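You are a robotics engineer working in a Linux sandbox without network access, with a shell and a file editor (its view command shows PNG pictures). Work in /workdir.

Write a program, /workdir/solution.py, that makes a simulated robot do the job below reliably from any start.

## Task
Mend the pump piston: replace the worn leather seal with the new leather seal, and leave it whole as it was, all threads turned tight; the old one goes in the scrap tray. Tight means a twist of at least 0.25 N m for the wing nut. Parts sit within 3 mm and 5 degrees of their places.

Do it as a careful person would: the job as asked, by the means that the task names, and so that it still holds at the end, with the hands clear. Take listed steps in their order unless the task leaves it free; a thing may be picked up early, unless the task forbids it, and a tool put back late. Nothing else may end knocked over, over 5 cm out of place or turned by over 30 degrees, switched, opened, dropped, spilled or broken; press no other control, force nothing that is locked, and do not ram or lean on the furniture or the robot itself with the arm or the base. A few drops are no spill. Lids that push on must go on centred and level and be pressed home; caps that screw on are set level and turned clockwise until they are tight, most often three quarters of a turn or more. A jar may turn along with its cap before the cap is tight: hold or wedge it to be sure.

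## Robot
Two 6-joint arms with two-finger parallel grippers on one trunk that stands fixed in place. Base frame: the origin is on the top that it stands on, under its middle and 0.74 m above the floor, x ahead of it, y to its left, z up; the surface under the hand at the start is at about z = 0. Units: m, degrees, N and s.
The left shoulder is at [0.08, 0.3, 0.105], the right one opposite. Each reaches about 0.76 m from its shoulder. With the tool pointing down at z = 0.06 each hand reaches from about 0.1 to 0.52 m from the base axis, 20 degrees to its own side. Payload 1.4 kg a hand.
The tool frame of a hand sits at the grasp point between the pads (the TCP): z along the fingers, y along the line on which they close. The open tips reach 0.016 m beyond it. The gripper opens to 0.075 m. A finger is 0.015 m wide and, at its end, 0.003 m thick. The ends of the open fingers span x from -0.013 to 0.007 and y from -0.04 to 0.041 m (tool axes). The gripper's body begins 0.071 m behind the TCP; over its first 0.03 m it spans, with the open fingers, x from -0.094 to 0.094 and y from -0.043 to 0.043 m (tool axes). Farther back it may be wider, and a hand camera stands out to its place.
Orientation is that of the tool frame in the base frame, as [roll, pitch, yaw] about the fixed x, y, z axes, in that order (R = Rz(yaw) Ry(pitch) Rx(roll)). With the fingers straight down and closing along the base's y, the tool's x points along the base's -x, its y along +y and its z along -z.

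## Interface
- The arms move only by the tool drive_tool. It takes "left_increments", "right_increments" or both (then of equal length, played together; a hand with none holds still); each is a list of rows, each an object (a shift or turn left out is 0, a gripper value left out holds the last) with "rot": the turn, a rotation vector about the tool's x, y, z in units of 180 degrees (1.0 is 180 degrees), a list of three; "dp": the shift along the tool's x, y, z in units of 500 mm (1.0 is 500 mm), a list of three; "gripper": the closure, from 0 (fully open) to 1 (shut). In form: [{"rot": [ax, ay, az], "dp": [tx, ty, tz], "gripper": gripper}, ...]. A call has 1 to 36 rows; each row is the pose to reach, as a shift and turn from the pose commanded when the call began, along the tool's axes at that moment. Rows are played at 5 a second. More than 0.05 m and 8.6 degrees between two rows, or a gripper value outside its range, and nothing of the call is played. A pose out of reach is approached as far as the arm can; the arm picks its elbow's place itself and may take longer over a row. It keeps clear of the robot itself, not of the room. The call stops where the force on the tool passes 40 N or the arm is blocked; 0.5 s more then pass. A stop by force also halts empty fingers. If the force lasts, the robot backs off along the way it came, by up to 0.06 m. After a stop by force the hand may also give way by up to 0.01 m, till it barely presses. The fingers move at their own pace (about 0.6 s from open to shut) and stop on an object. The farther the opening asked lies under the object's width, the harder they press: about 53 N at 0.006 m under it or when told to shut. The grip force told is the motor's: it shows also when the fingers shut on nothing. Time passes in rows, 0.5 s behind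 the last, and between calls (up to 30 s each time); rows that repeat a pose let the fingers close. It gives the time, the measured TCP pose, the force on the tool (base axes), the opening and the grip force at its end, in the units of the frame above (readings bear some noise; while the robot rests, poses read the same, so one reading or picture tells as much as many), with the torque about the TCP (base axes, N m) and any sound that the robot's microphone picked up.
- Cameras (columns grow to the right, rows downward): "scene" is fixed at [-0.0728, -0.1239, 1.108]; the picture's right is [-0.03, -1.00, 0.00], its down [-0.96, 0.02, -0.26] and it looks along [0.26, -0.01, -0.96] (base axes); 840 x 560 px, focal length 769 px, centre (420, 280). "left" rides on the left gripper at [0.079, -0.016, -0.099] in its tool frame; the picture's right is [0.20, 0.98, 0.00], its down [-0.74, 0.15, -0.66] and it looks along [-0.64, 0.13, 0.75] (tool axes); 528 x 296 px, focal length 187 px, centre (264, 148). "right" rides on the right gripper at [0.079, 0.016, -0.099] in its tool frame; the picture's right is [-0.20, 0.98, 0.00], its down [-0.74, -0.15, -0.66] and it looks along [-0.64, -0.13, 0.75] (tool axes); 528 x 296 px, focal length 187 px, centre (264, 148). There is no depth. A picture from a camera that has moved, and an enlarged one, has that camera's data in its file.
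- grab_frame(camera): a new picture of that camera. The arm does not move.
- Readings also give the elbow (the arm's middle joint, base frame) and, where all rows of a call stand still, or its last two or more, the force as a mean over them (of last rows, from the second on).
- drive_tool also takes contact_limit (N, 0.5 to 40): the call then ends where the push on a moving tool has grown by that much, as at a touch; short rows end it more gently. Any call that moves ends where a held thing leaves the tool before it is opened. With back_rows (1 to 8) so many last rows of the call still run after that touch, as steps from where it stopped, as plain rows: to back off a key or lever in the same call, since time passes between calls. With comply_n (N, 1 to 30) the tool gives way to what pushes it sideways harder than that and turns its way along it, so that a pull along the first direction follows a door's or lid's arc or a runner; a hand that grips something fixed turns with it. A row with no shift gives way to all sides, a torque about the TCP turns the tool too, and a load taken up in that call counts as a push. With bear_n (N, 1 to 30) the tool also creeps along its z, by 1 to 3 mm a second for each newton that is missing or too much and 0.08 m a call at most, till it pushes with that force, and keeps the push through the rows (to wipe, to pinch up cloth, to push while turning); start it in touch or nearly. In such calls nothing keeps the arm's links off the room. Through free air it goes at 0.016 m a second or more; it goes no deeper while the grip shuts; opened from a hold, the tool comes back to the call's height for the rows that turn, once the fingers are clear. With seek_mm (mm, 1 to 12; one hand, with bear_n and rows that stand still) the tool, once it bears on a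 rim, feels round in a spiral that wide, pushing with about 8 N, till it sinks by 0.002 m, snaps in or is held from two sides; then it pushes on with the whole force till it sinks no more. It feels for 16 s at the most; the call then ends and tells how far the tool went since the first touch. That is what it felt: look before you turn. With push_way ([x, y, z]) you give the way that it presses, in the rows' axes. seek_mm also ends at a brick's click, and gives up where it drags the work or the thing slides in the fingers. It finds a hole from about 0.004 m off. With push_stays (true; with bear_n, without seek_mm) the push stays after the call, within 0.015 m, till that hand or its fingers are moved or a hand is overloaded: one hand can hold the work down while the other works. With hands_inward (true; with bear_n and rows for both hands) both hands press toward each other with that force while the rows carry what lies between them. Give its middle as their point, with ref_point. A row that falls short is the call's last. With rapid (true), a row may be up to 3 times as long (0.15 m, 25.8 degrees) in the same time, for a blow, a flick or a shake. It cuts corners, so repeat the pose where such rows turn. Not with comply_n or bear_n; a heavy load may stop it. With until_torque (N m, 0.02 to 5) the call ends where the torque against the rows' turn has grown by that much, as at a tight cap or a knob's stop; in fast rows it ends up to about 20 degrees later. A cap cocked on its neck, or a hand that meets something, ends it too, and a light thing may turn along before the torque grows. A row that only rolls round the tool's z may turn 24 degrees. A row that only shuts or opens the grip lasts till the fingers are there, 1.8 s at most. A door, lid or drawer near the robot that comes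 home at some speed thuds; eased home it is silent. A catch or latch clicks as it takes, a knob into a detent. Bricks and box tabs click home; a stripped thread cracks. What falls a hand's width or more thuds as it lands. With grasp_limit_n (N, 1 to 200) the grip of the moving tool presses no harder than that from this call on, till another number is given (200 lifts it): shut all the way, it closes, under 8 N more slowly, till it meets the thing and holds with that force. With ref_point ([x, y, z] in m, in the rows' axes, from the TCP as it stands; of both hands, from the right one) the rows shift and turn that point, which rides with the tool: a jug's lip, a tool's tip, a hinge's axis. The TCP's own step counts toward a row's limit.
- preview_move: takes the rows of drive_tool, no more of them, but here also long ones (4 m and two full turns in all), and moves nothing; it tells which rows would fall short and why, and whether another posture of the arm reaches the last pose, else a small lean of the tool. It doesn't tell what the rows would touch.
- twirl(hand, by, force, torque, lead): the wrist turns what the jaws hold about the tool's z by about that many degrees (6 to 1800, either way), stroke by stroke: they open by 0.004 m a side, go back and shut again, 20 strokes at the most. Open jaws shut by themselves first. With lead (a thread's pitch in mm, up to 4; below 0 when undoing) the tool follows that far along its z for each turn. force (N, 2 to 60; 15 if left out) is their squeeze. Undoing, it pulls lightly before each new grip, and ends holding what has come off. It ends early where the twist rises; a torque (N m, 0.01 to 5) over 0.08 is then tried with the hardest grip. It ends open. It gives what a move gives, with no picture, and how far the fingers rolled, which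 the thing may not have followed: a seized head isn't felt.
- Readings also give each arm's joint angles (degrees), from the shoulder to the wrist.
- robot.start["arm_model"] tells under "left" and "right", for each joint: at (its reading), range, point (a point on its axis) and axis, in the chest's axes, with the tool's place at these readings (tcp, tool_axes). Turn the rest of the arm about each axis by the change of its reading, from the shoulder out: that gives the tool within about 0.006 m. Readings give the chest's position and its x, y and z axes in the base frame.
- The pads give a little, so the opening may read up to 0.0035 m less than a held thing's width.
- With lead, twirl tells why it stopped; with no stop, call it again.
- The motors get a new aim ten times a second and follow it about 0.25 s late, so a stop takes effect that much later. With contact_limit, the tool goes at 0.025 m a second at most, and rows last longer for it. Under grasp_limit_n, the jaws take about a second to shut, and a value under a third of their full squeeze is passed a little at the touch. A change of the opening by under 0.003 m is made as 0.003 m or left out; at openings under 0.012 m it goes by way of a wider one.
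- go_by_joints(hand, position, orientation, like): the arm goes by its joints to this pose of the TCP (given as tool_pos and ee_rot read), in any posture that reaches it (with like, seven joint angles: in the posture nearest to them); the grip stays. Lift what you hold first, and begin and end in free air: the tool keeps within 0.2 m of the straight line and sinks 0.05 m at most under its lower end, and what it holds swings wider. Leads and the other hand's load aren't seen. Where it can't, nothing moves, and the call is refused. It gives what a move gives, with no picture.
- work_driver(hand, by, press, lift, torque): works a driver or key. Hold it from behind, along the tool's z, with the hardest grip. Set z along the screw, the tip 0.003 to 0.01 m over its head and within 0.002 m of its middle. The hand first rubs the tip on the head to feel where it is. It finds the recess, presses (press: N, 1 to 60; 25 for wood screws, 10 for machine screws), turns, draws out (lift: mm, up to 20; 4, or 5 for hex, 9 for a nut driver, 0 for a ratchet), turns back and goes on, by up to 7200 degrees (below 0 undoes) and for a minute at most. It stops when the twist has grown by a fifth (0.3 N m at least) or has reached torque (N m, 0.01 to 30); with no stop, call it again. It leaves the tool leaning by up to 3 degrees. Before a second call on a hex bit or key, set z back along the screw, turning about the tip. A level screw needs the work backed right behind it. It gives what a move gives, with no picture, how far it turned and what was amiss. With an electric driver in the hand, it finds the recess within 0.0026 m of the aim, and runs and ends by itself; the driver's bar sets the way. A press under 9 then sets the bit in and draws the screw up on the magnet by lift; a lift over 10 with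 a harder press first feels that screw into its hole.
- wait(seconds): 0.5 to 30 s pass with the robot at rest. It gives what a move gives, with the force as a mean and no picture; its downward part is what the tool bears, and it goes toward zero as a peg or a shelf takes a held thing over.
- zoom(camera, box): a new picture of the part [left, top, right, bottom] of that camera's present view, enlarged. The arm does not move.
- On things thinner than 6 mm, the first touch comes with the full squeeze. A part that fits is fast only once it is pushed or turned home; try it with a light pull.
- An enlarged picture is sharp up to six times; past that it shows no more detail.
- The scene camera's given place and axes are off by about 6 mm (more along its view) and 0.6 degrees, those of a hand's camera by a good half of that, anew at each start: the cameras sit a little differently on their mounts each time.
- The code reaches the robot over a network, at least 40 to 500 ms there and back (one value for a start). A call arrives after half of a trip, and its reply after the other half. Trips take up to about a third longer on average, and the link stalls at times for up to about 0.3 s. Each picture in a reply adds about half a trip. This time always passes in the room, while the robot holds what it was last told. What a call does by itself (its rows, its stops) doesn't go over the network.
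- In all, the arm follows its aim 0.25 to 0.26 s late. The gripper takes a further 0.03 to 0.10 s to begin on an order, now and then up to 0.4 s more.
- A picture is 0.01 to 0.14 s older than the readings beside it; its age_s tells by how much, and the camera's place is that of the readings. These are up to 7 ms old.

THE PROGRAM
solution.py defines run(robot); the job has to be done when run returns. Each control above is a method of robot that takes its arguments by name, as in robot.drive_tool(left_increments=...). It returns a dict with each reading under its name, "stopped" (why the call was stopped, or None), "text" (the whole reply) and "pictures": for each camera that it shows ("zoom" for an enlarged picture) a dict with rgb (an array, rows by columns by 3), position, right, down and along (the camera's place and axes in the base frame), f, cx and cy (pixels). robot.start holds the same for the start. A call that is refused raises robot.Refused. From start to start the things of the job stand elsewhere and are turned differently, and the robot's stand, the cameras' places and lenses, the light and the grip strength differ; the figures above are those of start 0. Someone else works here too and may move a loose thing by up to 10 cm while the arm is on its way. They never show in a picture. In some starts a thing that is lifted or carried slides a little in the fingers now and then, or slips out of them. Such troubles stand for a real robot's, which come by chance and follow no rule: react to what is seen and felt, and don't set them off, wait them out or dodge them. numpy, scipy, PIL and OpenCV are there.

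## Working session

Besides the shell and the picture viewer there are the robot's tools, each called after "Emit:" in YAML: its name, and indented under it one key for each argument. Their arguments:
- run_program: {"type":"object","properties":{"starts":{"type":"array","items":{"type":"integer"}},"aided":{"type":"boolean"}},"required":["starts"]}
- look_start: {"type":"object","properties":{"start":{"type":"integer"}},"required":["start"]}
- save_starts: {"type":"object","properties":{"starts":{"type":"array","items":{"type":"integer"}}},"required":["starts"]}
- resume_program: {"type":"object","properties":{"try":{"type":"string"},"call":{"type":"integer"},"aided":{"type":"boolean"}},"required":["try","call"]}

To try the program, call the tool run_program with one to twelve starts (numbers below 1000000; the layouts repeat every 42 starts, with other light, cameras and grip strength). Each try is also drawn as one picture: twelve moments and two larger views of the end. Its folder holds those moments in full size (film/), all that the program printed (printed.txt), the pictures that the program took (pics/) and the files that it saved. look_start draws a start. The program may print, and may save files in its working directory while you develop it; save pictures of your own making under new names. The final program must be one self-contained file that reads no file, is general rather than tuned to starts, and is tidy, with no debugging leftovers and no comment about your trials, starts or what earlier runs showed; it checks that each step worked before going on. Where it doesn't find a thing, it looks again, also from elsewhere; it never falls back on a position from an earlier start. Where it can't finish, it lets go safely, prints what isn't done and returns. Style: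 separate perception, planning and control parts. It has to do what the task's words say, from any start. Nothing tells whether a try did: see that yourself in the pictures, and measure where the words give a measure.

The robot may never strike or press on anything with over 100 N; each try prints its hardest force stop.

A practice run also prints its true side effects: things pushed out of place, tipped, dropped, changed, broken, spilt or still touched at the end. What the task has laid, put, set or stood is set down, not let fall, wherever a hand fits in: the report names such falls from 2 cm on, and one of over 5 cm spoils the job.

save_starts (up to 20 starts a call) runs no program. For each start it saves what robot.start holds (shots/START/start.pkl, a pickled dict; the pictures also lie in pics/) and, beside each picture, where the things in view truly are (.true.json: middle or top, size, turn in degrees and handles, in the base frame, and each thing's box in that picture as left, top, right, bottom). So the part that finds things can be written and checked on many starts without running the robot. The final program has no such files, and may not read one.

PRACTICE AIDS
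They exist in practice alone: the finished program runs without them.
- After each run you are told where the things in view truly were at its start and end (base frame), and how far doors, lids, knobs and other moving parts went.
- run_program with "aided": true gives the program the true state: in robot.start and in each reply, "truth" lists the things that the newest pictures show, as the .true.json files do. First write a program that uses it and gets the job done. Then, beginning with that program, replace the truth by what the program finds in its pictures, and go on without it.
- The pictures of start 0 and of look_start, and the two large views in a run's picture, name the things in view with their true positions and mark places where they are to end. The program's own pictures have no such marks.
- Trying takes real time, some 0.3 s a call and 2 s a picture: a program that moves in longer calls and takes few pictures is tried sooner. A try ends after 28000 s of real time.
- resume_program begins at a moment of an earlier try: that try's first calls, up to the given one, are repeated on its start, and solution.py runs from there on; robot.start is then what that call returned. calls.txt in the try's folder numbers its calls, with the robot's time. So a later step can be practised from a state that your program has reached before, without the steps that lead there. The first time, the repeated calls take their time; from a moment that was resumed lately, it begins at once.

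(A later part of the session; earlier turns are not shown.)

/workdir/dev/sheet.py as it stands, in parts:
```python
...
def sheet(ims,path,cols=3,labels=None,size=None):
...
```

```bash
cd /workdir && cat runs/013_start10/log.txt && ls runs/013_start10 runs/013_start10/pics && tail -30 runs/013_start10/calls.txt
```

```text
  0.0 #0   survey
  0.0 #0     stow
  7.1 #2       glide l n26 err [-4.1 -2.1  1.3] q [-0.  -0.7  0.1  0.3  1.2 -0.2] at [ 91. 494. 221.] F[-1. -2. -1.] Tz 0.05 gap 75.0/0 calls 2
  7.1 #2     stow
 14.1 #4       glide r n26 err [-0.3 -3.7  3.4] q [ 0.4 -0.4 -0.2 -1.   0.6 -0.9] at [  94. -500.  224.] F[ 0.  1. -1.] Tz 0.05 gap 75.0/0 calls 2
 14.1 #5     match piston pic 5 sup 0.74 seen 1.00 at [311.7  76.2   2.4] d [ 1.7 -3.8  2.4 -0.  -0.2 -0.4]
 14.1 #5     match piston pic 5 sup 0.34 seen 1.00 at [323.3 184.7  -2.8] d [ 3.3  4.7 -2.8 -0.2 -0.3 -0.2]
 14.1 #5     match piston pic 5 sup 0.25 seen 1.00 at [281.1  76.5   2.4] d [21.1  6.5  2.4 -0.5 -0.5 -1. ]
 14.1 #5     match seal pic 5 sup 0.93 seen 1.00 at [338.  193.1   1.7] d [ 3.   3.1  1.7  0.1 -0.3  0. ]
 14.1 #5     match seal pic 5 sup 0.93 seen 1.00 at [338.  193.1   1.7] d [-12.  -16.9   1.7   0.1  -0.3   0. ]
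 14.1 #5     match seal pic 5 sup 0.93 seen 1.00 at [338.  193.1   1.7] d [-22.    8.1   1.7   0.1  -0.3  -0. ]
 14.1 #5     match tray pic 5 sup 0.85 seen 1.00 at [ 344.4 -196.7   -9.4] d [ 4.4 -6.7 -9.4  0.1  0.2 -0.5]
 14.1 #5     match tray pic 5 sup 0.41 seen 1.00 at [ 342.  -213.    -3.3] d [ 2.  27.  -3.3 -0.   0.1 -2. ]
 14.1 #5     match tray pic 5 sup 0.17 seen 1.00 at [ 324.9 -177.2    0.1] d [ 14.9 -27.2   0.1   0.   -0.    6.5]
 14.1 #5     match leaflet pic 5 sup 0.85 seen 0.76 at [599.2  41.9   5.7] d [-0.8  1.9  5.7  1.1  0.7  1.4]
 14.1 #5     match leaflet pic 5 sup 0.35 seen 0.66 at [636.4 -81.5   0.1] d [36.4 -1.5  0.1  0.2  0.1  0.5]
 14.1 #5     match leaflet pic 5 sup 0.64 seen 0.67 at [640.  145.3  -0.1] d [ 0.   5.3 -0.1  0.7  0.   0.8]
 14.1 #5     match piston pic 5 sup 0.76 seen 1.00 at [311.7  76.1   2.4] d [ 1.7 -3.9  2.4 -0.1 -0.2 -0.5]
 14.1 #5     match piston pic 5 sup 0.32 seen 1.00 at [321.9 177.5   0.8] d [ 1.9 -2.5  0.8  0.3  0.8  0.1]
 14.1 #5     match piston pic 5 sup 0.16 seen 0.54 at [  51.9 -239.5    0.4] d [21.9 -9.5  0.4  0.1 -0.2 -1.9]
 14.1 #5     match seal pic 5 sup 0.93 seen 1.00 at [338.  193.1   1.7] d [-2.   3.1  1.7  0.1 -0.3  0. ]
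 14.1 #5     match seal pic 5 sup 0.93 seen 1.00 at [338.  193.1   1.6] d [  3.  -21.9   1.6   0.1  -0.3   0. ]
 14.1 #5     match seal pic 5 sup 0.37 seen 1.00 at [335.3 188.4   0.5] d [20.3  3.4  0.5 -0.1  0.  -0. ]
 14.1 #5     match tray pic 5 sup 0.86 seen 1.00 at [ 344.2 -196.1   -8.4] d [ 4.2 -6.1 -8.4  0.1  0.2 -0.1]
 14.1 #5     match tray pic 5 sup 0.36 seen 1.00 at [ 342.9 -212.5   -4.3] d [ 2.9 27.5 -4.3  0.   0.2  0.7]
 14.1 #5     match tray pic 5 sup 0.15 seen 1.00 at [ 334.8 -175.5    0. ] d [ 24.8 -25.5   0.   -0.    0.    3.1]
 14.1 #5     match leaflet pic 5 sup 0.84 seen 0.76 at [598.9  42.    5.7] d [-1.1  2.   5.7  1.1  0.7  1.4]
 14.1 #5     match leaflet pic 5 sup 0.56 seen 0.67 at [639.7 145.6   0.2] d [ -0.3 -14.4   0.2   0.8  -0.    0.9]
 14.1 #5     match leaflet pic 5 sup 0.39 seen 0.66 at [636.7 -81.7  -0.2] d [36.7 -1.7 -0.2  0.  -0.1  0.6]
 14.1 #6     match stack pic 6 sup 0.69 seen 1.00 at [312.2  75.7  -0. ] d [ 0.4 -0.5 -0.   0.  -0.  -0.5]
 14.1 #6   put_aside wing nut
 14.1 #6     stow
 14.1 #6     calibrate
 32.6 #7       glide l n23 err [-2.  -3.1 -0. ] q [ 0.2  0.  -0.  -0.1 -1.  -0.5] at [269. 110. 203.] F[-1.  2. -2.] Tz -0.07 gap 75.0/0 calls 1
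 32.6 #8       match fingers pic 8 sup 0.99 seen 1.00 at [266.1 111.8 205.3] d [-0.7 -0.2 -0.1  0.  -0.  -0. ]
 32.6 #8       match stack pic 8 sup 0.72 seen 0.99 at [307.6  75.4  -1.4] d [-4.6 -0.3 -1.4 -0.   1.6  1.2]
 36.2 #9       glide l n7 err [-0.3  0.5 -0.1] q [-0.  -0.4  0.4 -0.4 -0.1 -0.6] at [282.  92. 193.] F[-2.  1. -2.] Tz -0.06 gap 75.0/0 calls 1
 36.2 #10      match stack pic 10 sup 0.71 seen 1.00 at [309.6  74.3  -0.7] d [-2.6 -1.4 -0.7 -0.1  0.2 -0.2]
 39.8 #11      glide l n6 err [-1.9  0.8  0. ] q [ 0.2  0.3 -0.5  0.9  0.2 -0.4] at [274. 107. 158.] F[ 2. -1.  2.] Tz -0.04 gap 75.0/0 calls 1
 39.8 #12      match stack pic 12 sup 0.73 seen 0.99 at [313.   75.   -1.3] d [ 0.9 -0.6 -1.3  0.1 -0.   0.2]
 47.2 #14      glide l n22 err [ 0.3  0.3 -0.5] q [-0.2  0.1 -0.  -0.1 -0.2  0.5] at [293.  95. 165.] F[0. 1. 0.] Tz 0.05 gap 75.0/0 calls 2
 47.2 #15      match stack pic 15 sup 0.73 seen 0.98 at [309.7  73.7   0.7] d [-2.4 -1.9  0.7 -0.5  0.1 -0.5]
 49.9 #16      glide l n6 err [-0.3 -1.2  1.3] q [ 0.2 -0.4  0.2 -0.4 -0.  -0.3] at [296.  98. 186.] F[-1.  2. -2.] Tz -0.08 gap 75.0/0 calls 1
 49.9 #17      match stack pic 17 sup 0.74 seen 0.96 at [311.   75.9   0.3] d [-1.2  0.3  0.3 -0.1  0.1 -0.2]
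 52.7 #18      glide l n6 err [ 0.2  0.2 -3.1] q [-0.   0.5  0.1 -0.   0.  -0.3] at [291.  96. 162.] F[ 2. -1.  0.] Tz -0.01 gap 75.0/0 calls 1
 52.7 #19      match stack pic 19 sup 0.74 seen 0.98 at [311.5  74.9   0.2] d [-0.6 -0.8  0.2 -0.1 -0.   0.1]
 52.7 #19    unscrew
 52.7 #19      reach_for_nut [ 3.   0.  22.5]
 55.7 #20        glide l n7 err [-1.7  0.3  2. ] q [ 0.  -0.1 -0.5  0.9 -0.1  0.6] at [273. 110. 135.] F[ 1. -0.  2.] Tz 0.02 gap 75.0/0 calls 1
 55.7 #20        see_on_rod wing nut [114. 117. 120. 123.] [   0.   174.5  349.1  523.6  698.1  872.7 1047.2 1221.7 1396.3 1570.8 1745.3 1919.9 2094.4 2268.9 2443.5 2618.  2792.5 2967.1]
 55.7 #21          match stack pic 21 sup 0.72 seen 0.90 at [312.2  74.7   0.7] d [ 0.1 -1.   0.7  0.3 -0.3  0.3]
 55.7 #21          match nut pic 21 sup 0.67 seen 0.96 at [310.5  75.5 114.6] d [-0.9  1.   0.4  0.3 -0.2  0.7]
 55.7 #21        -> ([311.4  74.5   0.2] [310.5  75.5 114.6])
 59.7 #22        glide l n10 err [ 0.5 -1.4 -0.3] q [ 0.1 -0.2  0.3 -0.6 -0.  -0.1] at [304.  73. 176.] F[ 1. -1.  0.] Tz -0.03 gap 75.0/0 calls 1
 61.5 #23        glide l n4 err [-0.4  0.  -1.2] q [ 0.1  0.1  0.1 -0.   0.1 -0.2] at [310.  75. 136.] F[-1.  1. -1.] Tz -0.02 gap 75.0/0 calls 1
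 61.5 #23      -> ([311.4  74.5 114.6] 0.012)
 61.5 #23      trim True err [-0.5  0.1 -1.2] calls 0
 63.3 #24      set_gap F[-0.  0. -0.] Tz -0.02 gap 48.4/37 calls 1
 65.9 #25      glide l n8 err [ 0.2  0.9 -1.3] q [ 0.   0.1  0.2 -0.2  0.4 -0.5] at [311.  75. 136.] F[ 2. -1. -1.] Tz -0.06 gap 48.4/37 calls 1
 67.3 #26      glide l n2 err [ 0.4 -0.3 -5.9] q [-0.   1.1 -0.   0.   0.  -0. ] at [311.  75. 136.] F[ 2. -0. -2.] Tz 0.03 gap 48.4/37 calls 1
 69.2 #28      set_gap F[-1. -1. -0.] Tz -0.02 gap 75.0/0 calls 1
 72.6 #30      glide l n9 err [ 0.3 -0.2  1.7] q [ 0.  -0.1 -0.3 -0.   0.1  0.9] at [312.  75. 139.] F[ 1. -1.  1.] Tz 0.07 gap 75.0/0 calls 2
 72.6 #30      trim True err [ 0.3 -0.2  1.7] calls 0
 74.4 #31      set_gap F[ 0. -1.  1.] Tz 0.03 gap 48.4/38 calls 1
 77.8 #33      glide l n9 err [0.8 1.6 0.8] q [-0.1 -0.2  0.  -0.2  0.4 -1.3] at [312.  76. 139.] F[1. 1. 1.] Tz -0.11 gap 48.4/38 calls 2
 79.2 #34      glide l n2 err [ 0.7 -0.3 -5.9] q [ 0.   1.   0.1 -0.1  0.1 -0. ] at [312.  76. 139.] F[ 2. -2. -1.] Tz -0.03 gap 48.4/38 calls 1
 81.2 #36      set_gap F[0. 2. 0.] Tz -0.03 gap 75.0/0 calls 1
 84.6 #38      glide l n9 err [ 0.9 -0.7  1.2] q [-0.1  0.2 -0.5  0.  -0.1  0.9] at [313.  75. 139.] F[ 0. -1.  2.] Tz 0.09 gap 75.0/0 calls 2
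 84.6 #38      trim True err [ 0.9 -0.7  1.2] calls 0
 86.6 #39      set_gap F[ 3. -1.  3.] Tz 0.02 gap 48.5/39 calls 1
 90.1 #41      glide l n9 err [0.1 1.  0.2] q [-0.1 -0.2  0.2 -0.3  0.1 -1. ] at [311.  75. 139.] F[-0.  2. -1.] Tz -0.15 gap 48.5/39 calls 2
 91.5 #42      glide l n2 err [ 0.6 -0.5 -5.8] q [-0.   1.   0.  -0.1 -0.  -0.1] at [311.  75. 140.] F[ 3. -2. -1.] Tz 0.00 gap 48.5/38 calls 1
 93.5 #44      set_gap F[-0. -0. -1.] Tz -0.03 gap 75.0/0 calls 1
 96.8 #46      glide l n9 err [ 0.5 -0.4  0.5] q [-0.   0.1 -0.2 -0.1 -0.   0.8] at [312.  75. 140.] F[-1.  1. -0.] Tz 0.07 gap 75.0/0 calls 2
 96.8 #46      trim True err [ 0.5 -0.4  0.5] calls 0
 98.6 #47      set_gap F[-1.  1.  0.] Tz 0.04 gap 48.2/37 calls 1
102.0 #49      glide l n9 err [ 0.2  1.  -0.1] q [-0.1 -0.   0.  -0.1  0.1 -1.1] at [311.  75. 140.] F[-0.  1.  0.] Tz -0.11 gap 48.2/37 calls 2
103.4 #50      glide l n2 err [ 0.6 -0.2 -5.9] q [-0.1  1.   0.1 -0.1 -0.   0. ] at [311.  75. 140.] F[ 1.  1. -2.] Tz -0.01 gap 48.2/37 calls 1
105.4 #52      set_gap F[ 1. -1.  1.] Tz -0.05 gap 75.0/0 calls 1
108.8 #54      glide l n9 err [ 0.2 -0.6  1. ] q [ 0.   0.1 -0.4  0.1 -0.   0.9] at [312.  75. 141.] F[ 2. -2.  2.] Tz 0.07 gap 75.0/0 calls 2
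108.8 #54      trim True err [ 0.2 -0.6  1. ] calls 0
110.6 #55      set_gap F[ 0. -0.  0.] Tz 0.04 gap 48.2/37 calls 1
114.0 #57      glide l n9 err [0.5 1.  0.6] q [-0.1 -0.1 -0.1 -0.   0.2 -1. ] at [311.  75. 141.] F[ 1.  2. -0.] Tz -0.14 gap 48.2/37 calls 2
115.4 #58      glide l n2 err [ 0.8 -0.4 -5.8] q [-0.  1.  0. -0. -0.  0.] at [311.  75. 141.] F[ 4. -2. -2.] Tz -0.03 gap 48.2/37 calls 1
117.5 #60      set_gap F[-0. -0. -1.] Tz 0.00 gap 75.0/0 calls 1
121.1 #62      glide l n9 err [ 1.  -1.4  3.4] q [ 0.  -0.2 -0.5 -0.1  0.   0.7] at [313.  74. 144.] F[ 1. -0.  1.] Tz 0.08 gap 75.0/0 calls 2
122.2 #63      trim True err [ 0.7 -1.1  0.6] calls 1
124.0 #64      set_gap F[ 0. -1.  1.] Tz -0.01 gap 48.1/37 calls 1
127.4 #66      glide l n9 err [0.6 1.2 0. ] q [-0.1 -0.1  0.1 -0.2  0.3 -0.9] at [311.  75. 141.] F[0. 3. 0.] Tz -0.07 gap 48.1/37 calls 2
128.8 #67      glide l n2 err [ 0.8 -0.3 -5.8] q [-0.  1.  0. -0. -0.  0.] at [311.  75. 142.] F[ 3. -1. -1.] Tz 0.00 gap 48.1/37 calls 1
130.8 #69      set_gap F[1. 1. 0.] Tz -0.06 gap 75.0/0 calls 1
134.2 #71      glide l n9 err [0.4 1.  1.3] q [-0.1 -0.2 -0.1  0.   0.1  0.6] at [312.  76. 143.] F[-3.  2. -2.] Tz 0.07 gap 75.0/0 calls 2
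134.2 #71      trim True err [0.3 1.  1.3] calls 0
136.2 #72      set_gap F[-1.  1.  0.] Tz 0.01 gap 48.0/38 calls 1
139.5 #74      glide l n9 err [0.3 0.9 0.8] q [-0.1 -0.2  0.  -0.1  0.2 -1. ] at [311.  75. 143.] F[0. 0. 0.] Tz -0.15 gap 48.0/38 calls 2
140.9 #75      glide l n2 err [ 0.7 -0.5 -5.8] q [-0.   1.   0.  -0.1 -0.  -0.1] at [311.  75. 143.] F[ 3. -3.  1.] Tz -0.06 gap 48.0/38 calls 1
142.9 #77      set_gap F[ 0.  0. -0.] Tz 0.00 gap 75.0/0 calls 1
146.3 #79      glide l n9 err [-0.2  1.1  0.2] q [-0.1 -0.1  0.1 -0.   0.1  0.7] at [312.  76. 142.] F[ 0.  0. -0.] Tz 0.07 gap 75.0/0 calls 2
146.3 #79      trim True err [-0.3  1.1  0.2] calls 0
148.6 #80      set_gap F[-1.  1. -0.] Tz 0.05 gap 47.8/34 calls 1
152.1 #82      glide l n9 err [ 0.3  0.9 -0.2] q [-0.1  0.   0.  -0.1  0.1 -1.2] at [311.  75. 143.] F[-1.  2. -0.] Tz -0.12 gap 47.8/34 calls 2
153.5 #83      glide l n2 err [ 0.8 -0.4 -5.8] q [-0.   1.   0.  -0.1 -0.  -0.1] at [311.  75. 143.] F[ 3. -2. -1.] Tz -0.06 gap 47.8/34 calls 1
155.5 #85      set_gap F[0. 1. 0.] Tz -0.02 gap 74.8/0 calls 1
158.9 #87      glide l n9 err [-1.   1.   0.3] q [-0.  -0.1  0.1  0.  -0.   0.9] at [311.  76. 143.] F[ 0. -0. -0.] Tz 0.08 gap 74.8/0 calls 2
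158.9 #87      trim True err [-1.1  1.   0.3] calls 0
160.7 #88      set_gap F[-1.  1. -0.] Tz 0.01 gap 47.5/37 calls 1
164.1 #90      glide l n9 err [ 0.6  1.5 -0.1] q [-0.1 -0.2  0.3 -0.3  0.3 -0.9] at [311.  75. 143.] F[-0.  2. -0.] Tz -0.13 gap 47.4/36 calls 2
165.5 #91      glide l n2 err [ 0.9 -0.4 -5.8] q [-0.  1. -0. -0. -0.  0.] at [312.  76. 144.] F[ 4. -2.  1.] Tz -0.02 gap 47.4/36 calls 1
167.4 #93      set_gap F[0. 0. 0.] Tz 0.02 gap 75.0/0 calls 1
170.8 #95      glide l n9 err [ 0.5 -0.5  0.5] q [-0.   0.1 -0.2 -0.1 -0.   0.9] at [312.  75. 144.] F[-1.  1. -1.] Tz 0.10 gap 75.0/0 calls 2
170.8 #95      trim True err [ 0.4 -0.4  0.6] calls 0
172.8 #96      set_gap F[ 0. -2.  1.] Tz 0.06 gap 47.0/35 calls 1
174.2 #97        !! drive_tool stopped in row 2 (left hand): the held thing left the tool; the commanded pose is now the measured one stopped in row 2 (left hand): the held thing left the tool; the commanded pose is now the measured one
174.2 #97      glide l n9 err [1.8 1.7 0.1] q [   3.8    0.1   -0.1   -6.3  -17.9 -140.5] at [313.  76. 144.] F[ 0. -1.  1.] Tz -0.12 gap 17.8/26 calls 1
174.2 #97    SETBACK in unscrew the left arm stopped: stopped in row 2 (left hand): the held thing left the tool; the commanded pose is now the measured one
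174.2 #97  end; real 343 cpu 19
174.2 #97  left errors [ 0.29  0.1   0.16 -0.79  0.57 -0.35 -0.25  0.39 -0.   -0.21 -0.31 -0.77  0.46  0.24  0.1 ] lead [0.55 1.11 1.57 1.83 1.22 1.6  0.51 1.19 1.12 1.84 1.24 1.6 ] break [1.7  1.7  1.7  1.65 1.87 1.7 ]
174.2 #97  right errors [0. 0. 0. 0. 0. 0. 0. 0. 0. 0. 0. 0. 0. 0. 0.] lead [0.56 1.01 1.2  0.75 1.15 1.   0.4  0.85 0.91 1.15 1.15 1.  ] break [1.7 1.7 1.7 1.7 1.7 1.7]
runs/013_start10:
calls.txt
film
film.png
fit005.jpg
fit006.jpg
fit008.jpg
fit010.jpg
fit012.jpg
fit015.jpg
fit017.jpg
fit019.jpg
fit021.jpg
fits.pkl
log.txt
pics
printed.txt
solution.py

runs/013_start10/pics:
000_left.json
000_left.png
000_right.json
000_right.png
000_scene.json
000_scene.png
007_scene.json
007_scene.png
008_zoom.json
008_zoom.png
012_left.json
012_left.png
014_left.json
014_left.png
017_left.json
017_left.png
021_zoom.json
021_zoom.png
023_zoom.json
023_zoom.png
026_zoom.json
026_zoom.png
028_zoom.json
028_zoom.png
68 129.6 s drive_tool
69 130.8 s drive_tool
70 133.0 s drive_tool
71 134.2 s drive_tool
72 136.2 s drive_tool
73 138.2 s drive_tool
74 139.5 s drive_tool
75 140.9 s drive_tool
76 141.7 s drive_tool
77 142.9 s drive_tool
78 145.1 s drive_tool
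79 146.3 s drive_tool
80 148.6 s drive_tool
81 150.6 s drive_tool
82 152.1 s drive_tool
83 153.5 s drive_tool
84 154.3 s drive_tool
85 155.5 s drive_tool
86 157.7 s drive_tool
87 158.9 s drive_tool
88 160.7 s drive_tool
89 162.7 s drive_tool
90 164.1 s drive_tool
91 165.5 s drive_tool
92 166.2 s drive_tool
93 167.4 s drive_tool
94 169.6 s drive_tool
95 170.8 s drive_tool
96 172.8 s drive_tool
97 174.2 s drive_tool
```

View /workdir/runs/013_start10/film.png

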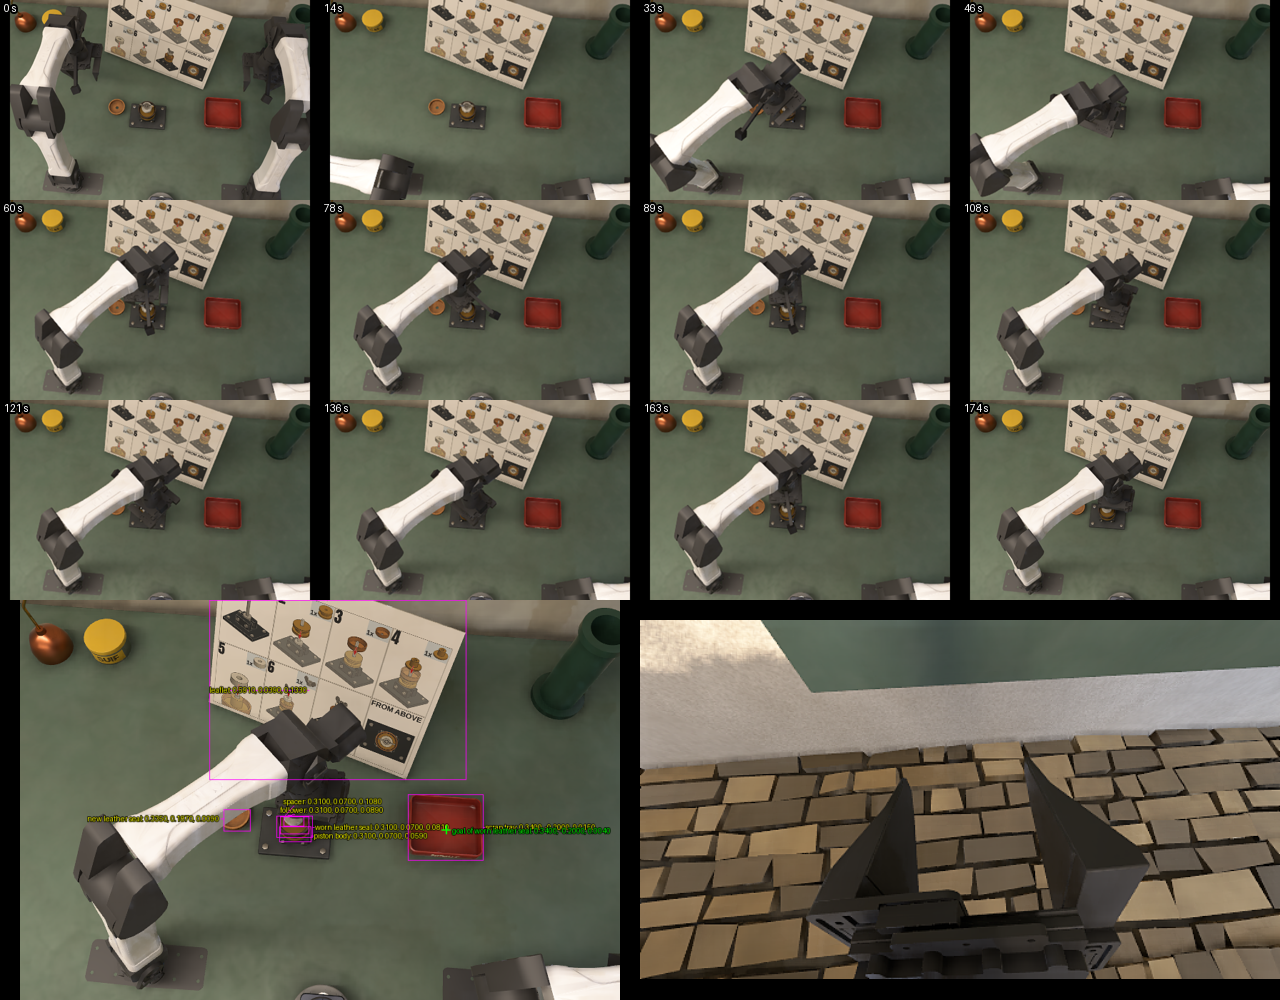

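```bash
cd /workdir && python - <<'E'
import sys; sys.path.insert(0,'dev')
from sheet import sheet
import cv2
print(open('dev/sheet.py').read())
ims=[cv2.imread(f'runs/013_start10/fit{n:03d}.jpg') for n in (8,15,19,21)]
print([i.shape for i in ims])
cv2.imwrite('view/a.png', ims[3])
E
cat runs/013_start10/pics/028_zoom.json; cat runs/013_start10/printed.txt | head -20
```

```text
import numpy as np,cv2
def sheet(ims,path,cols=3,labels=None,size=None):
    out=[]
    for i,im in enumerate(ims):
        im=np.ascontiguousarray(im[...,::-1]).astype(np.uint8)
        if size: im=cv2.resize(im,size,interpolation=cv2.INTER_AREA)
        if labels: cv2.putText(im,str(labels[i]),(3,14),0,0.45,(0,255,255),1)
        out.append(im)
    while len(out)%cols: out.append(out[0]*0)
    cv2.imwrite(path,np.vstack([np.hstack(out[i:i+cols]) for i in range(0,len(out),cols)]))

[(592, 1056, 3), (592, 1056, 3), (592, 1056, 3), (592, 1056, 3)]
{"position": [0.169, 0.1786, 0.1504], "right": [0.5273, 0.8312, -0.1757], "down": [0.1837, 0.0903, 0.9788], "along": [0.8296, -0.5484, -0.1051], "f": 313.1, "cx": 274.9, "cy": 247.5, "age_s": 0.037}Traceback (most recent call last):
  File "<frozen runpy>", line 203, in _run_module_as_main
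  File "<frozen runpy>", line 88, in _run_code
  File "solution.py", line 1709, in run
    try: _run(_Spy(robot))
         ~~~~^^^^^^^^^^^^^
  File "solution.py", line 1633, in run
    job.put_aside(part)
    ~~~~~~~~~~~~~^^^^^^
  File "solution.py", line 1685, in g
    try: r = f(self, *a, **k)
             ~^^^^^^^^^^^^^^^
  File "solution.py", line 1584, in put_aside
    hand.unscrew()
    ~~~~~~~~~~~~^^
  File "solution.py", line 1685, in g
    try: r = f(self, *a, **k)
             ~^^^^^^^^^^^^^^^
```

View /workdir/view/a.png

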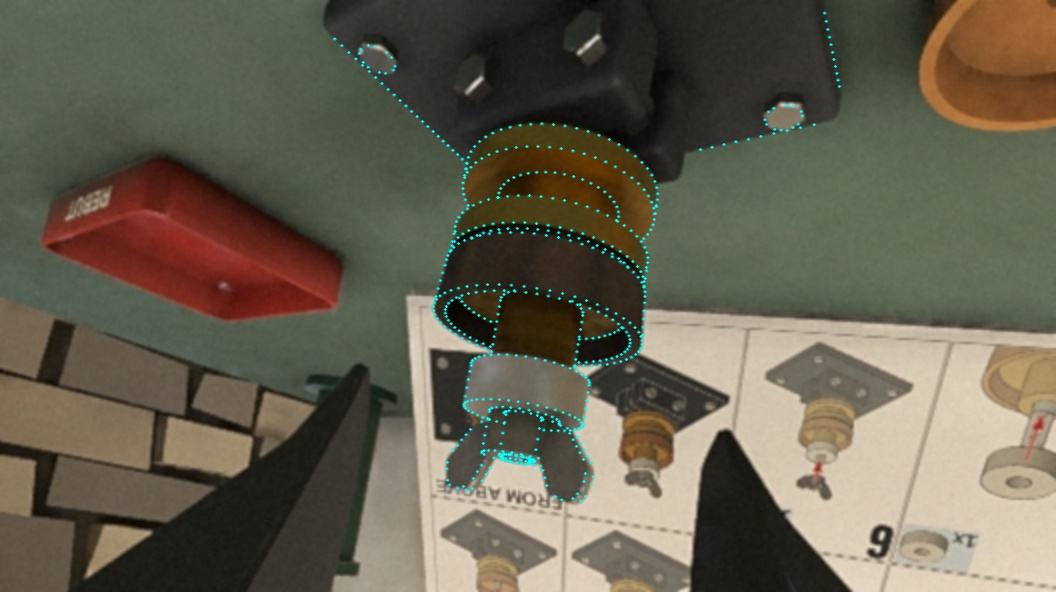

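Emit:
run_program:
  starts: [10,8]

```text
start 10: the program ran to its end; ended at 142 s after 77 calls; force stops 0; side effects: pp nut is still touched; picture: runs/014_start10/film.png
truly, at the start (base frame, m): piston body middle [0.31, 0.07, 0.059], turned -90.0 degrees; new leather seal middle [0.335, 0.187, 0.009], turned 5.0 degrees; follower middle [0.31, 0.07, 0.089], turned -90.0 degrees; spacer middle [0.31, 0.07, 0.108], turned -90.0 degrees; wing nut middle [0.31, 0.07, 0.126], turned -90.0 degrees; worn leather seal middle [0.31, 0.07, 0.081], turned -90.0 degrees; scrap tray top [0.34, -0.2, 0.004], turned -90.0 degrees; scrap tray middle [0.34, -0.2, 0.015], turned -90.0 degrees; pump barrel middle [0.64, -0.43, 0.108], turned -90.0 degrees; leaflet middle [0.591, 0.039, 0.133], turned -109.0 degrees; tallow tin middle [0.68, 0.49, 0.023], turned -80.0 degrees; bench oiler middle [0.67, 0.61, 0.086], turned -60.0 degrees
truly, at the end (base frame, m): piston body middle [0.31, 0.07, 0.059], turned -90.0 degrees; new leather seal middle [0.335, 0.187, 0.009], turned 5.0 degrees; follower middle [0.31, 0.07, 0.089], turned -90.0 degrees; spacer middle [0.31, 0.07, 0.108], turned -90.0 degrees; wing nut middle [0.31, 0.07, 0.131], turned 138.0 degrees; worn leather seal middle [0.31, 0.07, 0.081], turned -90.0 degrees; scrap tray top [0.34, -0.2, 0.004], turned -90.0 degrees; leaflet middle [0.591, 0.039, 0.133], turned -109.0 degrees; scrap tray middle [0.34, -0.2, 0.015], turned -90.0 degrees
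Setback: the fingers missed the nut's wings
Setback: the fingers missed the nut's wings

start 8: the program ran to its end; ended at 276 s after 141 calls; force stops 0; side effects: none; picture: runs/014_start8/film.png
truly, at the start (base frame, m): piston body middle [0.31, -0.18, 0.059], turned -90.0 degrees; new leather seal middle [0.489, 0.059, 0.009], turned 88.0 degrees; follower middle [0.31, -0.18, 0.089], turned -90.0 degrees; spacer middle [0.31, -0.18, 0.108], turned -90.0 degrees; wing nut middle [0.31, -0.18, 0.126], turned -90.0 degrees; worn leather seal middle [0.31, -0.18, 0.081], turned -90.0 degrees; scrap tray top [0.34, -0.45, 0.004], turned -90.0 degrees; leaflet middle [0.606, -0.292, 0.133], turned -94.0 degrees; scrap tray middle [0.34, -0.45, 0.015], turned -90.0 degrees; bench oiler middle [0.67, 0.36, 0.086], turned -60.0 degrees; tallow tin middle [0.68, 0.24, 0.023], turned -80.0 degrees
truly, at the end (base frame, m): piston body middle [0.31, -0.18, 0.059], turned -90.0 degrees; new leather seal middle [0.489, 0.059, 0.009], turned 88.0 degrees; follower middle [0.429, -0.22, 0.013], turned -86.0 degrees; spacer middle [0.193, -0.081, 0.006], turned -56.0 degrees; wing nut middle [0.293, -0.044, 0.012], turned -42.0 degrees; worn leather seal middle [0.31, -0.18, 0.081], turned -90.0 degrees; scrap tray top [0.34, -0.45, 0.004], turned -90.0 degrees; scrap tray middle [0.34, -0.45, 0.015], turned -90.0 degrees; leaflet middle [0.606, -0.292, 0.133], turned -94.0 degrees; guest cup middle [0.261, 0.781, 0.042], turned -135.0 degrees; filter lid middle [0.163, 0.82, 0.022], turned -90.0 degrees
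Setback: the fingers missed the nut's wings
Setback: the fingers missed the worn seal
```

```bash
cd /workdir && sed -n '/unscrew/,$p' runs/014_start10/log.txt | cut -c1-190 | tail -48; ls -la --time-style=full-iso runs/014_start10/solution.py runs/014_start8/solution.py runs/014_start10/log.txt runs/014_start8/log.txt
```

```text
102.0 #53      glide l n9 err [ 0.5 -0.   0.6] q [-0.  -0.1  0.1 -0.4  0.  -1.1] at [311.  75. 141.] F[1. 0. 1.] Tz -0.11 gap 48.4/38
103.0 #54      set_gap F[ 0.  0. -1.] Tz -0.01 gap 75.0/0
105.8 #55      glide l n9 err [ 1.1 -0.9 -0. ] q [ 0.   0.3 -0.3 -0.1  0.1  0.7] at [313.  75. 141.] F[-1. -1. -0.] Tz 0.11 gap 75.0/0
105.8 #56        match stack pic 56 sup 0.70 seen 0.92 at [311.   75.5  -0. ] d [-1.1 -0.2 -0.  -0.1  0.1 -0.3]
105.8 #56        match nut pic 56 sup 0.69 seen 1.00 at [311.1  75.7 117.9] d [-0.1 -0.1  0.  -0.  -0.2  0.9]
105.8 #56      look foot [311.2  75.8  -0. ] height 117.95 yaw -92.1 hand -92.3
105.8 #56      trim True err [ 1.  -1.   0.1]
107.1 #57      set_gap F[ 0. -1. -0.] Tz -0.05 gap 49.0/9
110.0 #58      glide l n9 err [ 0.5 -0.3  0.4] q [ 0.1 -0.  -0.1 -0.3  0.1 -1.1] at [311.  75. 141.] F[1. 0. 1.] Tz -0.13 gap 48.4/38
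110.9 #59      set_gap F[-0.  1. -0.] Tz 0.02 gap 75.0/0
113.8 #60      glide l n9 err [ 0.6 -0.4  1.3] q [-0.  -0.2 -0.1 -0.3 -0.   0.7] at [312.  76. 143.] F[-2.  2. -2.] Tz 0.08 gap 75.0/0
113.8 #61        match stack pic 61 sup 0.69 seen 0.92 at [311.3  75.7  -0.1] d [-0.8  0.  -0.1 -0.2  0.1 -0.3]
113.8 #61        match nut pic 61 sup 0.74 seen 1.00 at [311.4  75.9 118.6] d [-0.2 -0.1  0.  -0.1 -0.2 -0.3]
113.8 #61      look foot [311.5  76.   -0.1] height 118.72 yaw -91.4 hand -90.3
113.8 #61      trim True err [ 0.2 -0.6  1.4]
115.1 #62      set_gap F[ 0. -0.  0.] Tz -0.01 gap 49.9/0
115.1 #62    SETBACK in unscrew the fingers missed the nut's wings
115.1 #62  recover
115.1 #62    retreat
117.4 #64      set_gap F[ 1.  1. -0.] Tz 0.00 gap 73.4/0
118.6 #65      glide l n1 err [ 0.  -0.1 -0.2] q [ 0.  -0.   0.1 -0.1  0.   0.1] at [312.  77. 147.] F[-3.  2. -3.] Tz 0.04 gap 73.4/0
118.6 #65  put_aside wing nut
118.6 #65    stow
118.6 #65    unscrew
118.6 #65      approach
122.4 #66        glide l n13 err [-2.4  1.2 -0.7] q [ 0.1 -0.1  0.2  0.4 -0.2 -0.2] at [303.  83. 190.] F[-1.  2. -1.] Tz -0.01 gap 73.4/0
124.2 #67        glide l n4 err [-0.9 -1.  -2.4] q [ 0.1  0.3  0.1 -0.  -0.2  0.3] at [311.  75. 144.] F[ 1. -2.  1.] Tz 0.02 gap 73.4/0
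124.2 #68          match stack pic 68 sup 0.74 seen 0.94 at [312.6  75.7   0.2] d [ 0.5 -0.   0.2 -0.1 -0.   0.2]
124.2 #68          match nut pic 68 sup 0.62 seen 1.00 at [314.5  74.9 116.7] d [ 2.  -1.1 -0.5  0.1  0.3 -3.1]
124.2 #68        look foot [312.5  75.9   0.2] height 116.51 yaw -91.4 hand 0.2
127.0 #69      glide l n5 err [ 2.  -0.9  1.1] q [-0.1  0.3 -0.7  0.   0.1  0.7] at [315.  76. 140.] F[ 2. -3.  3.] Tz 0.10 gap 73.4/0
127.0 #70        match stack pic 70 sup 0.67 seen 0.92 at [311.7  75.6   0.2] d [-0.4 -0.1  0.2 -0.2  0.  -0.3]
127.0 #70        match nut pic 70 sup 0.74 seen 1.00 at [310.7  74.5 117.2] d [-1.  -1.5  0.5  0.  -0.1 -0.7]
127.0 #70      look foot [311.8  76.    0.2] height 117.04 yaw -92.1 hand -90.7
128.4 #71      trim True err [ 0.1 -0.4  0.2]
129.4 #72      set_gap F[-1.  0.  2.] Tz 0.02 gap 48.6/19
136.6 #73      glide l n31 err [0.3 0.  0.4] q [-0.1 -0.2  0.2 -0.3 -0.2 -0.5] at [311.  75. 140.] F[-2.  2.  1.] Tz -0.05 gap 48.6/35
137.6 #74      set_gap F[-0.  0.  0.] Tz -0.06 gap 74.6/0
140.4 #75      glide l n9 err [ 0.3 -1.1  2.1] q [ 0.1 -0.1 -0.4 -0.1 -0.   1. ] at [313.  76. 143.] F[-0.  0.  1.] Tz 0.09 gap 74.6/0
140.4 #76        match stack pic 76 sup 0.68 seen 0.92 at [311.8  75.8  -0. ] d [-0.4  0.1 -0.  -0.1  0.  -0.2]
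140.4 #76        match nut pic 76 sup 0.74 seen 1.00 at [311.1  75.1 118.4] d [-0.7 -0.9  0.7  0.  -0.1  0.2]
140.4 #76      look foot [311.8  76.   -0. ] height 118.47 yaw -91.6 hand -90.9
140.4 #76      trim True err [ 0.2 -1.1  1.6]
141.8 #77      set_gap F[-1.  0.  0.] Tz 0.00 gap 49.4/0
141.8 #77    SETBACK in unscrew the fingers missed the nut's wings
141.8 #77  end; real 259 cpu 17
141.8 #77  left errors [ 0.17  0.19 -0.08 -0.66  0.58 -0.42 -0.35  0.35 -0.31 -0.34 -0.3  -0.97  0.36  0.37  0.11] lead [0.5  1.13 1.6  1.7  1.34 1.6  0.46 1.19 0.85 1.84 1.31 1.6 ] break [1
141.8 #77  right errors [0. 0. 0. 0. 0. 0. 0. 0. 0. 0. 0. 0. 0. 0. 0.] lead [0.56 1.01 1.2  0.75 1.15 1.   0.4  0.85 0.91 1.15 1.15 1.  ] break [1.7 1.7 1.7 1.7 1.7 1.7]
-rw-r--r-- 1 agent agent 12486 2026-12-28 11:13:32.070331555 +0000 runs/014_start10/log.txt
-rw-r--r-- 1 agent agent 87964 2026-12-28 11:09:12.392130449 +0000 runs/014_start10/solution.py
-rw-r--r-- 1 agent agent 23163 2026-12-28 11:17:14.634162725 +0000 runs/014_start8/log.txt
-rw-r--r-- 1 agent agent 87964 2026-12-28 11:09:16.559537720 +0000 runs/014_start8/solution.py
```

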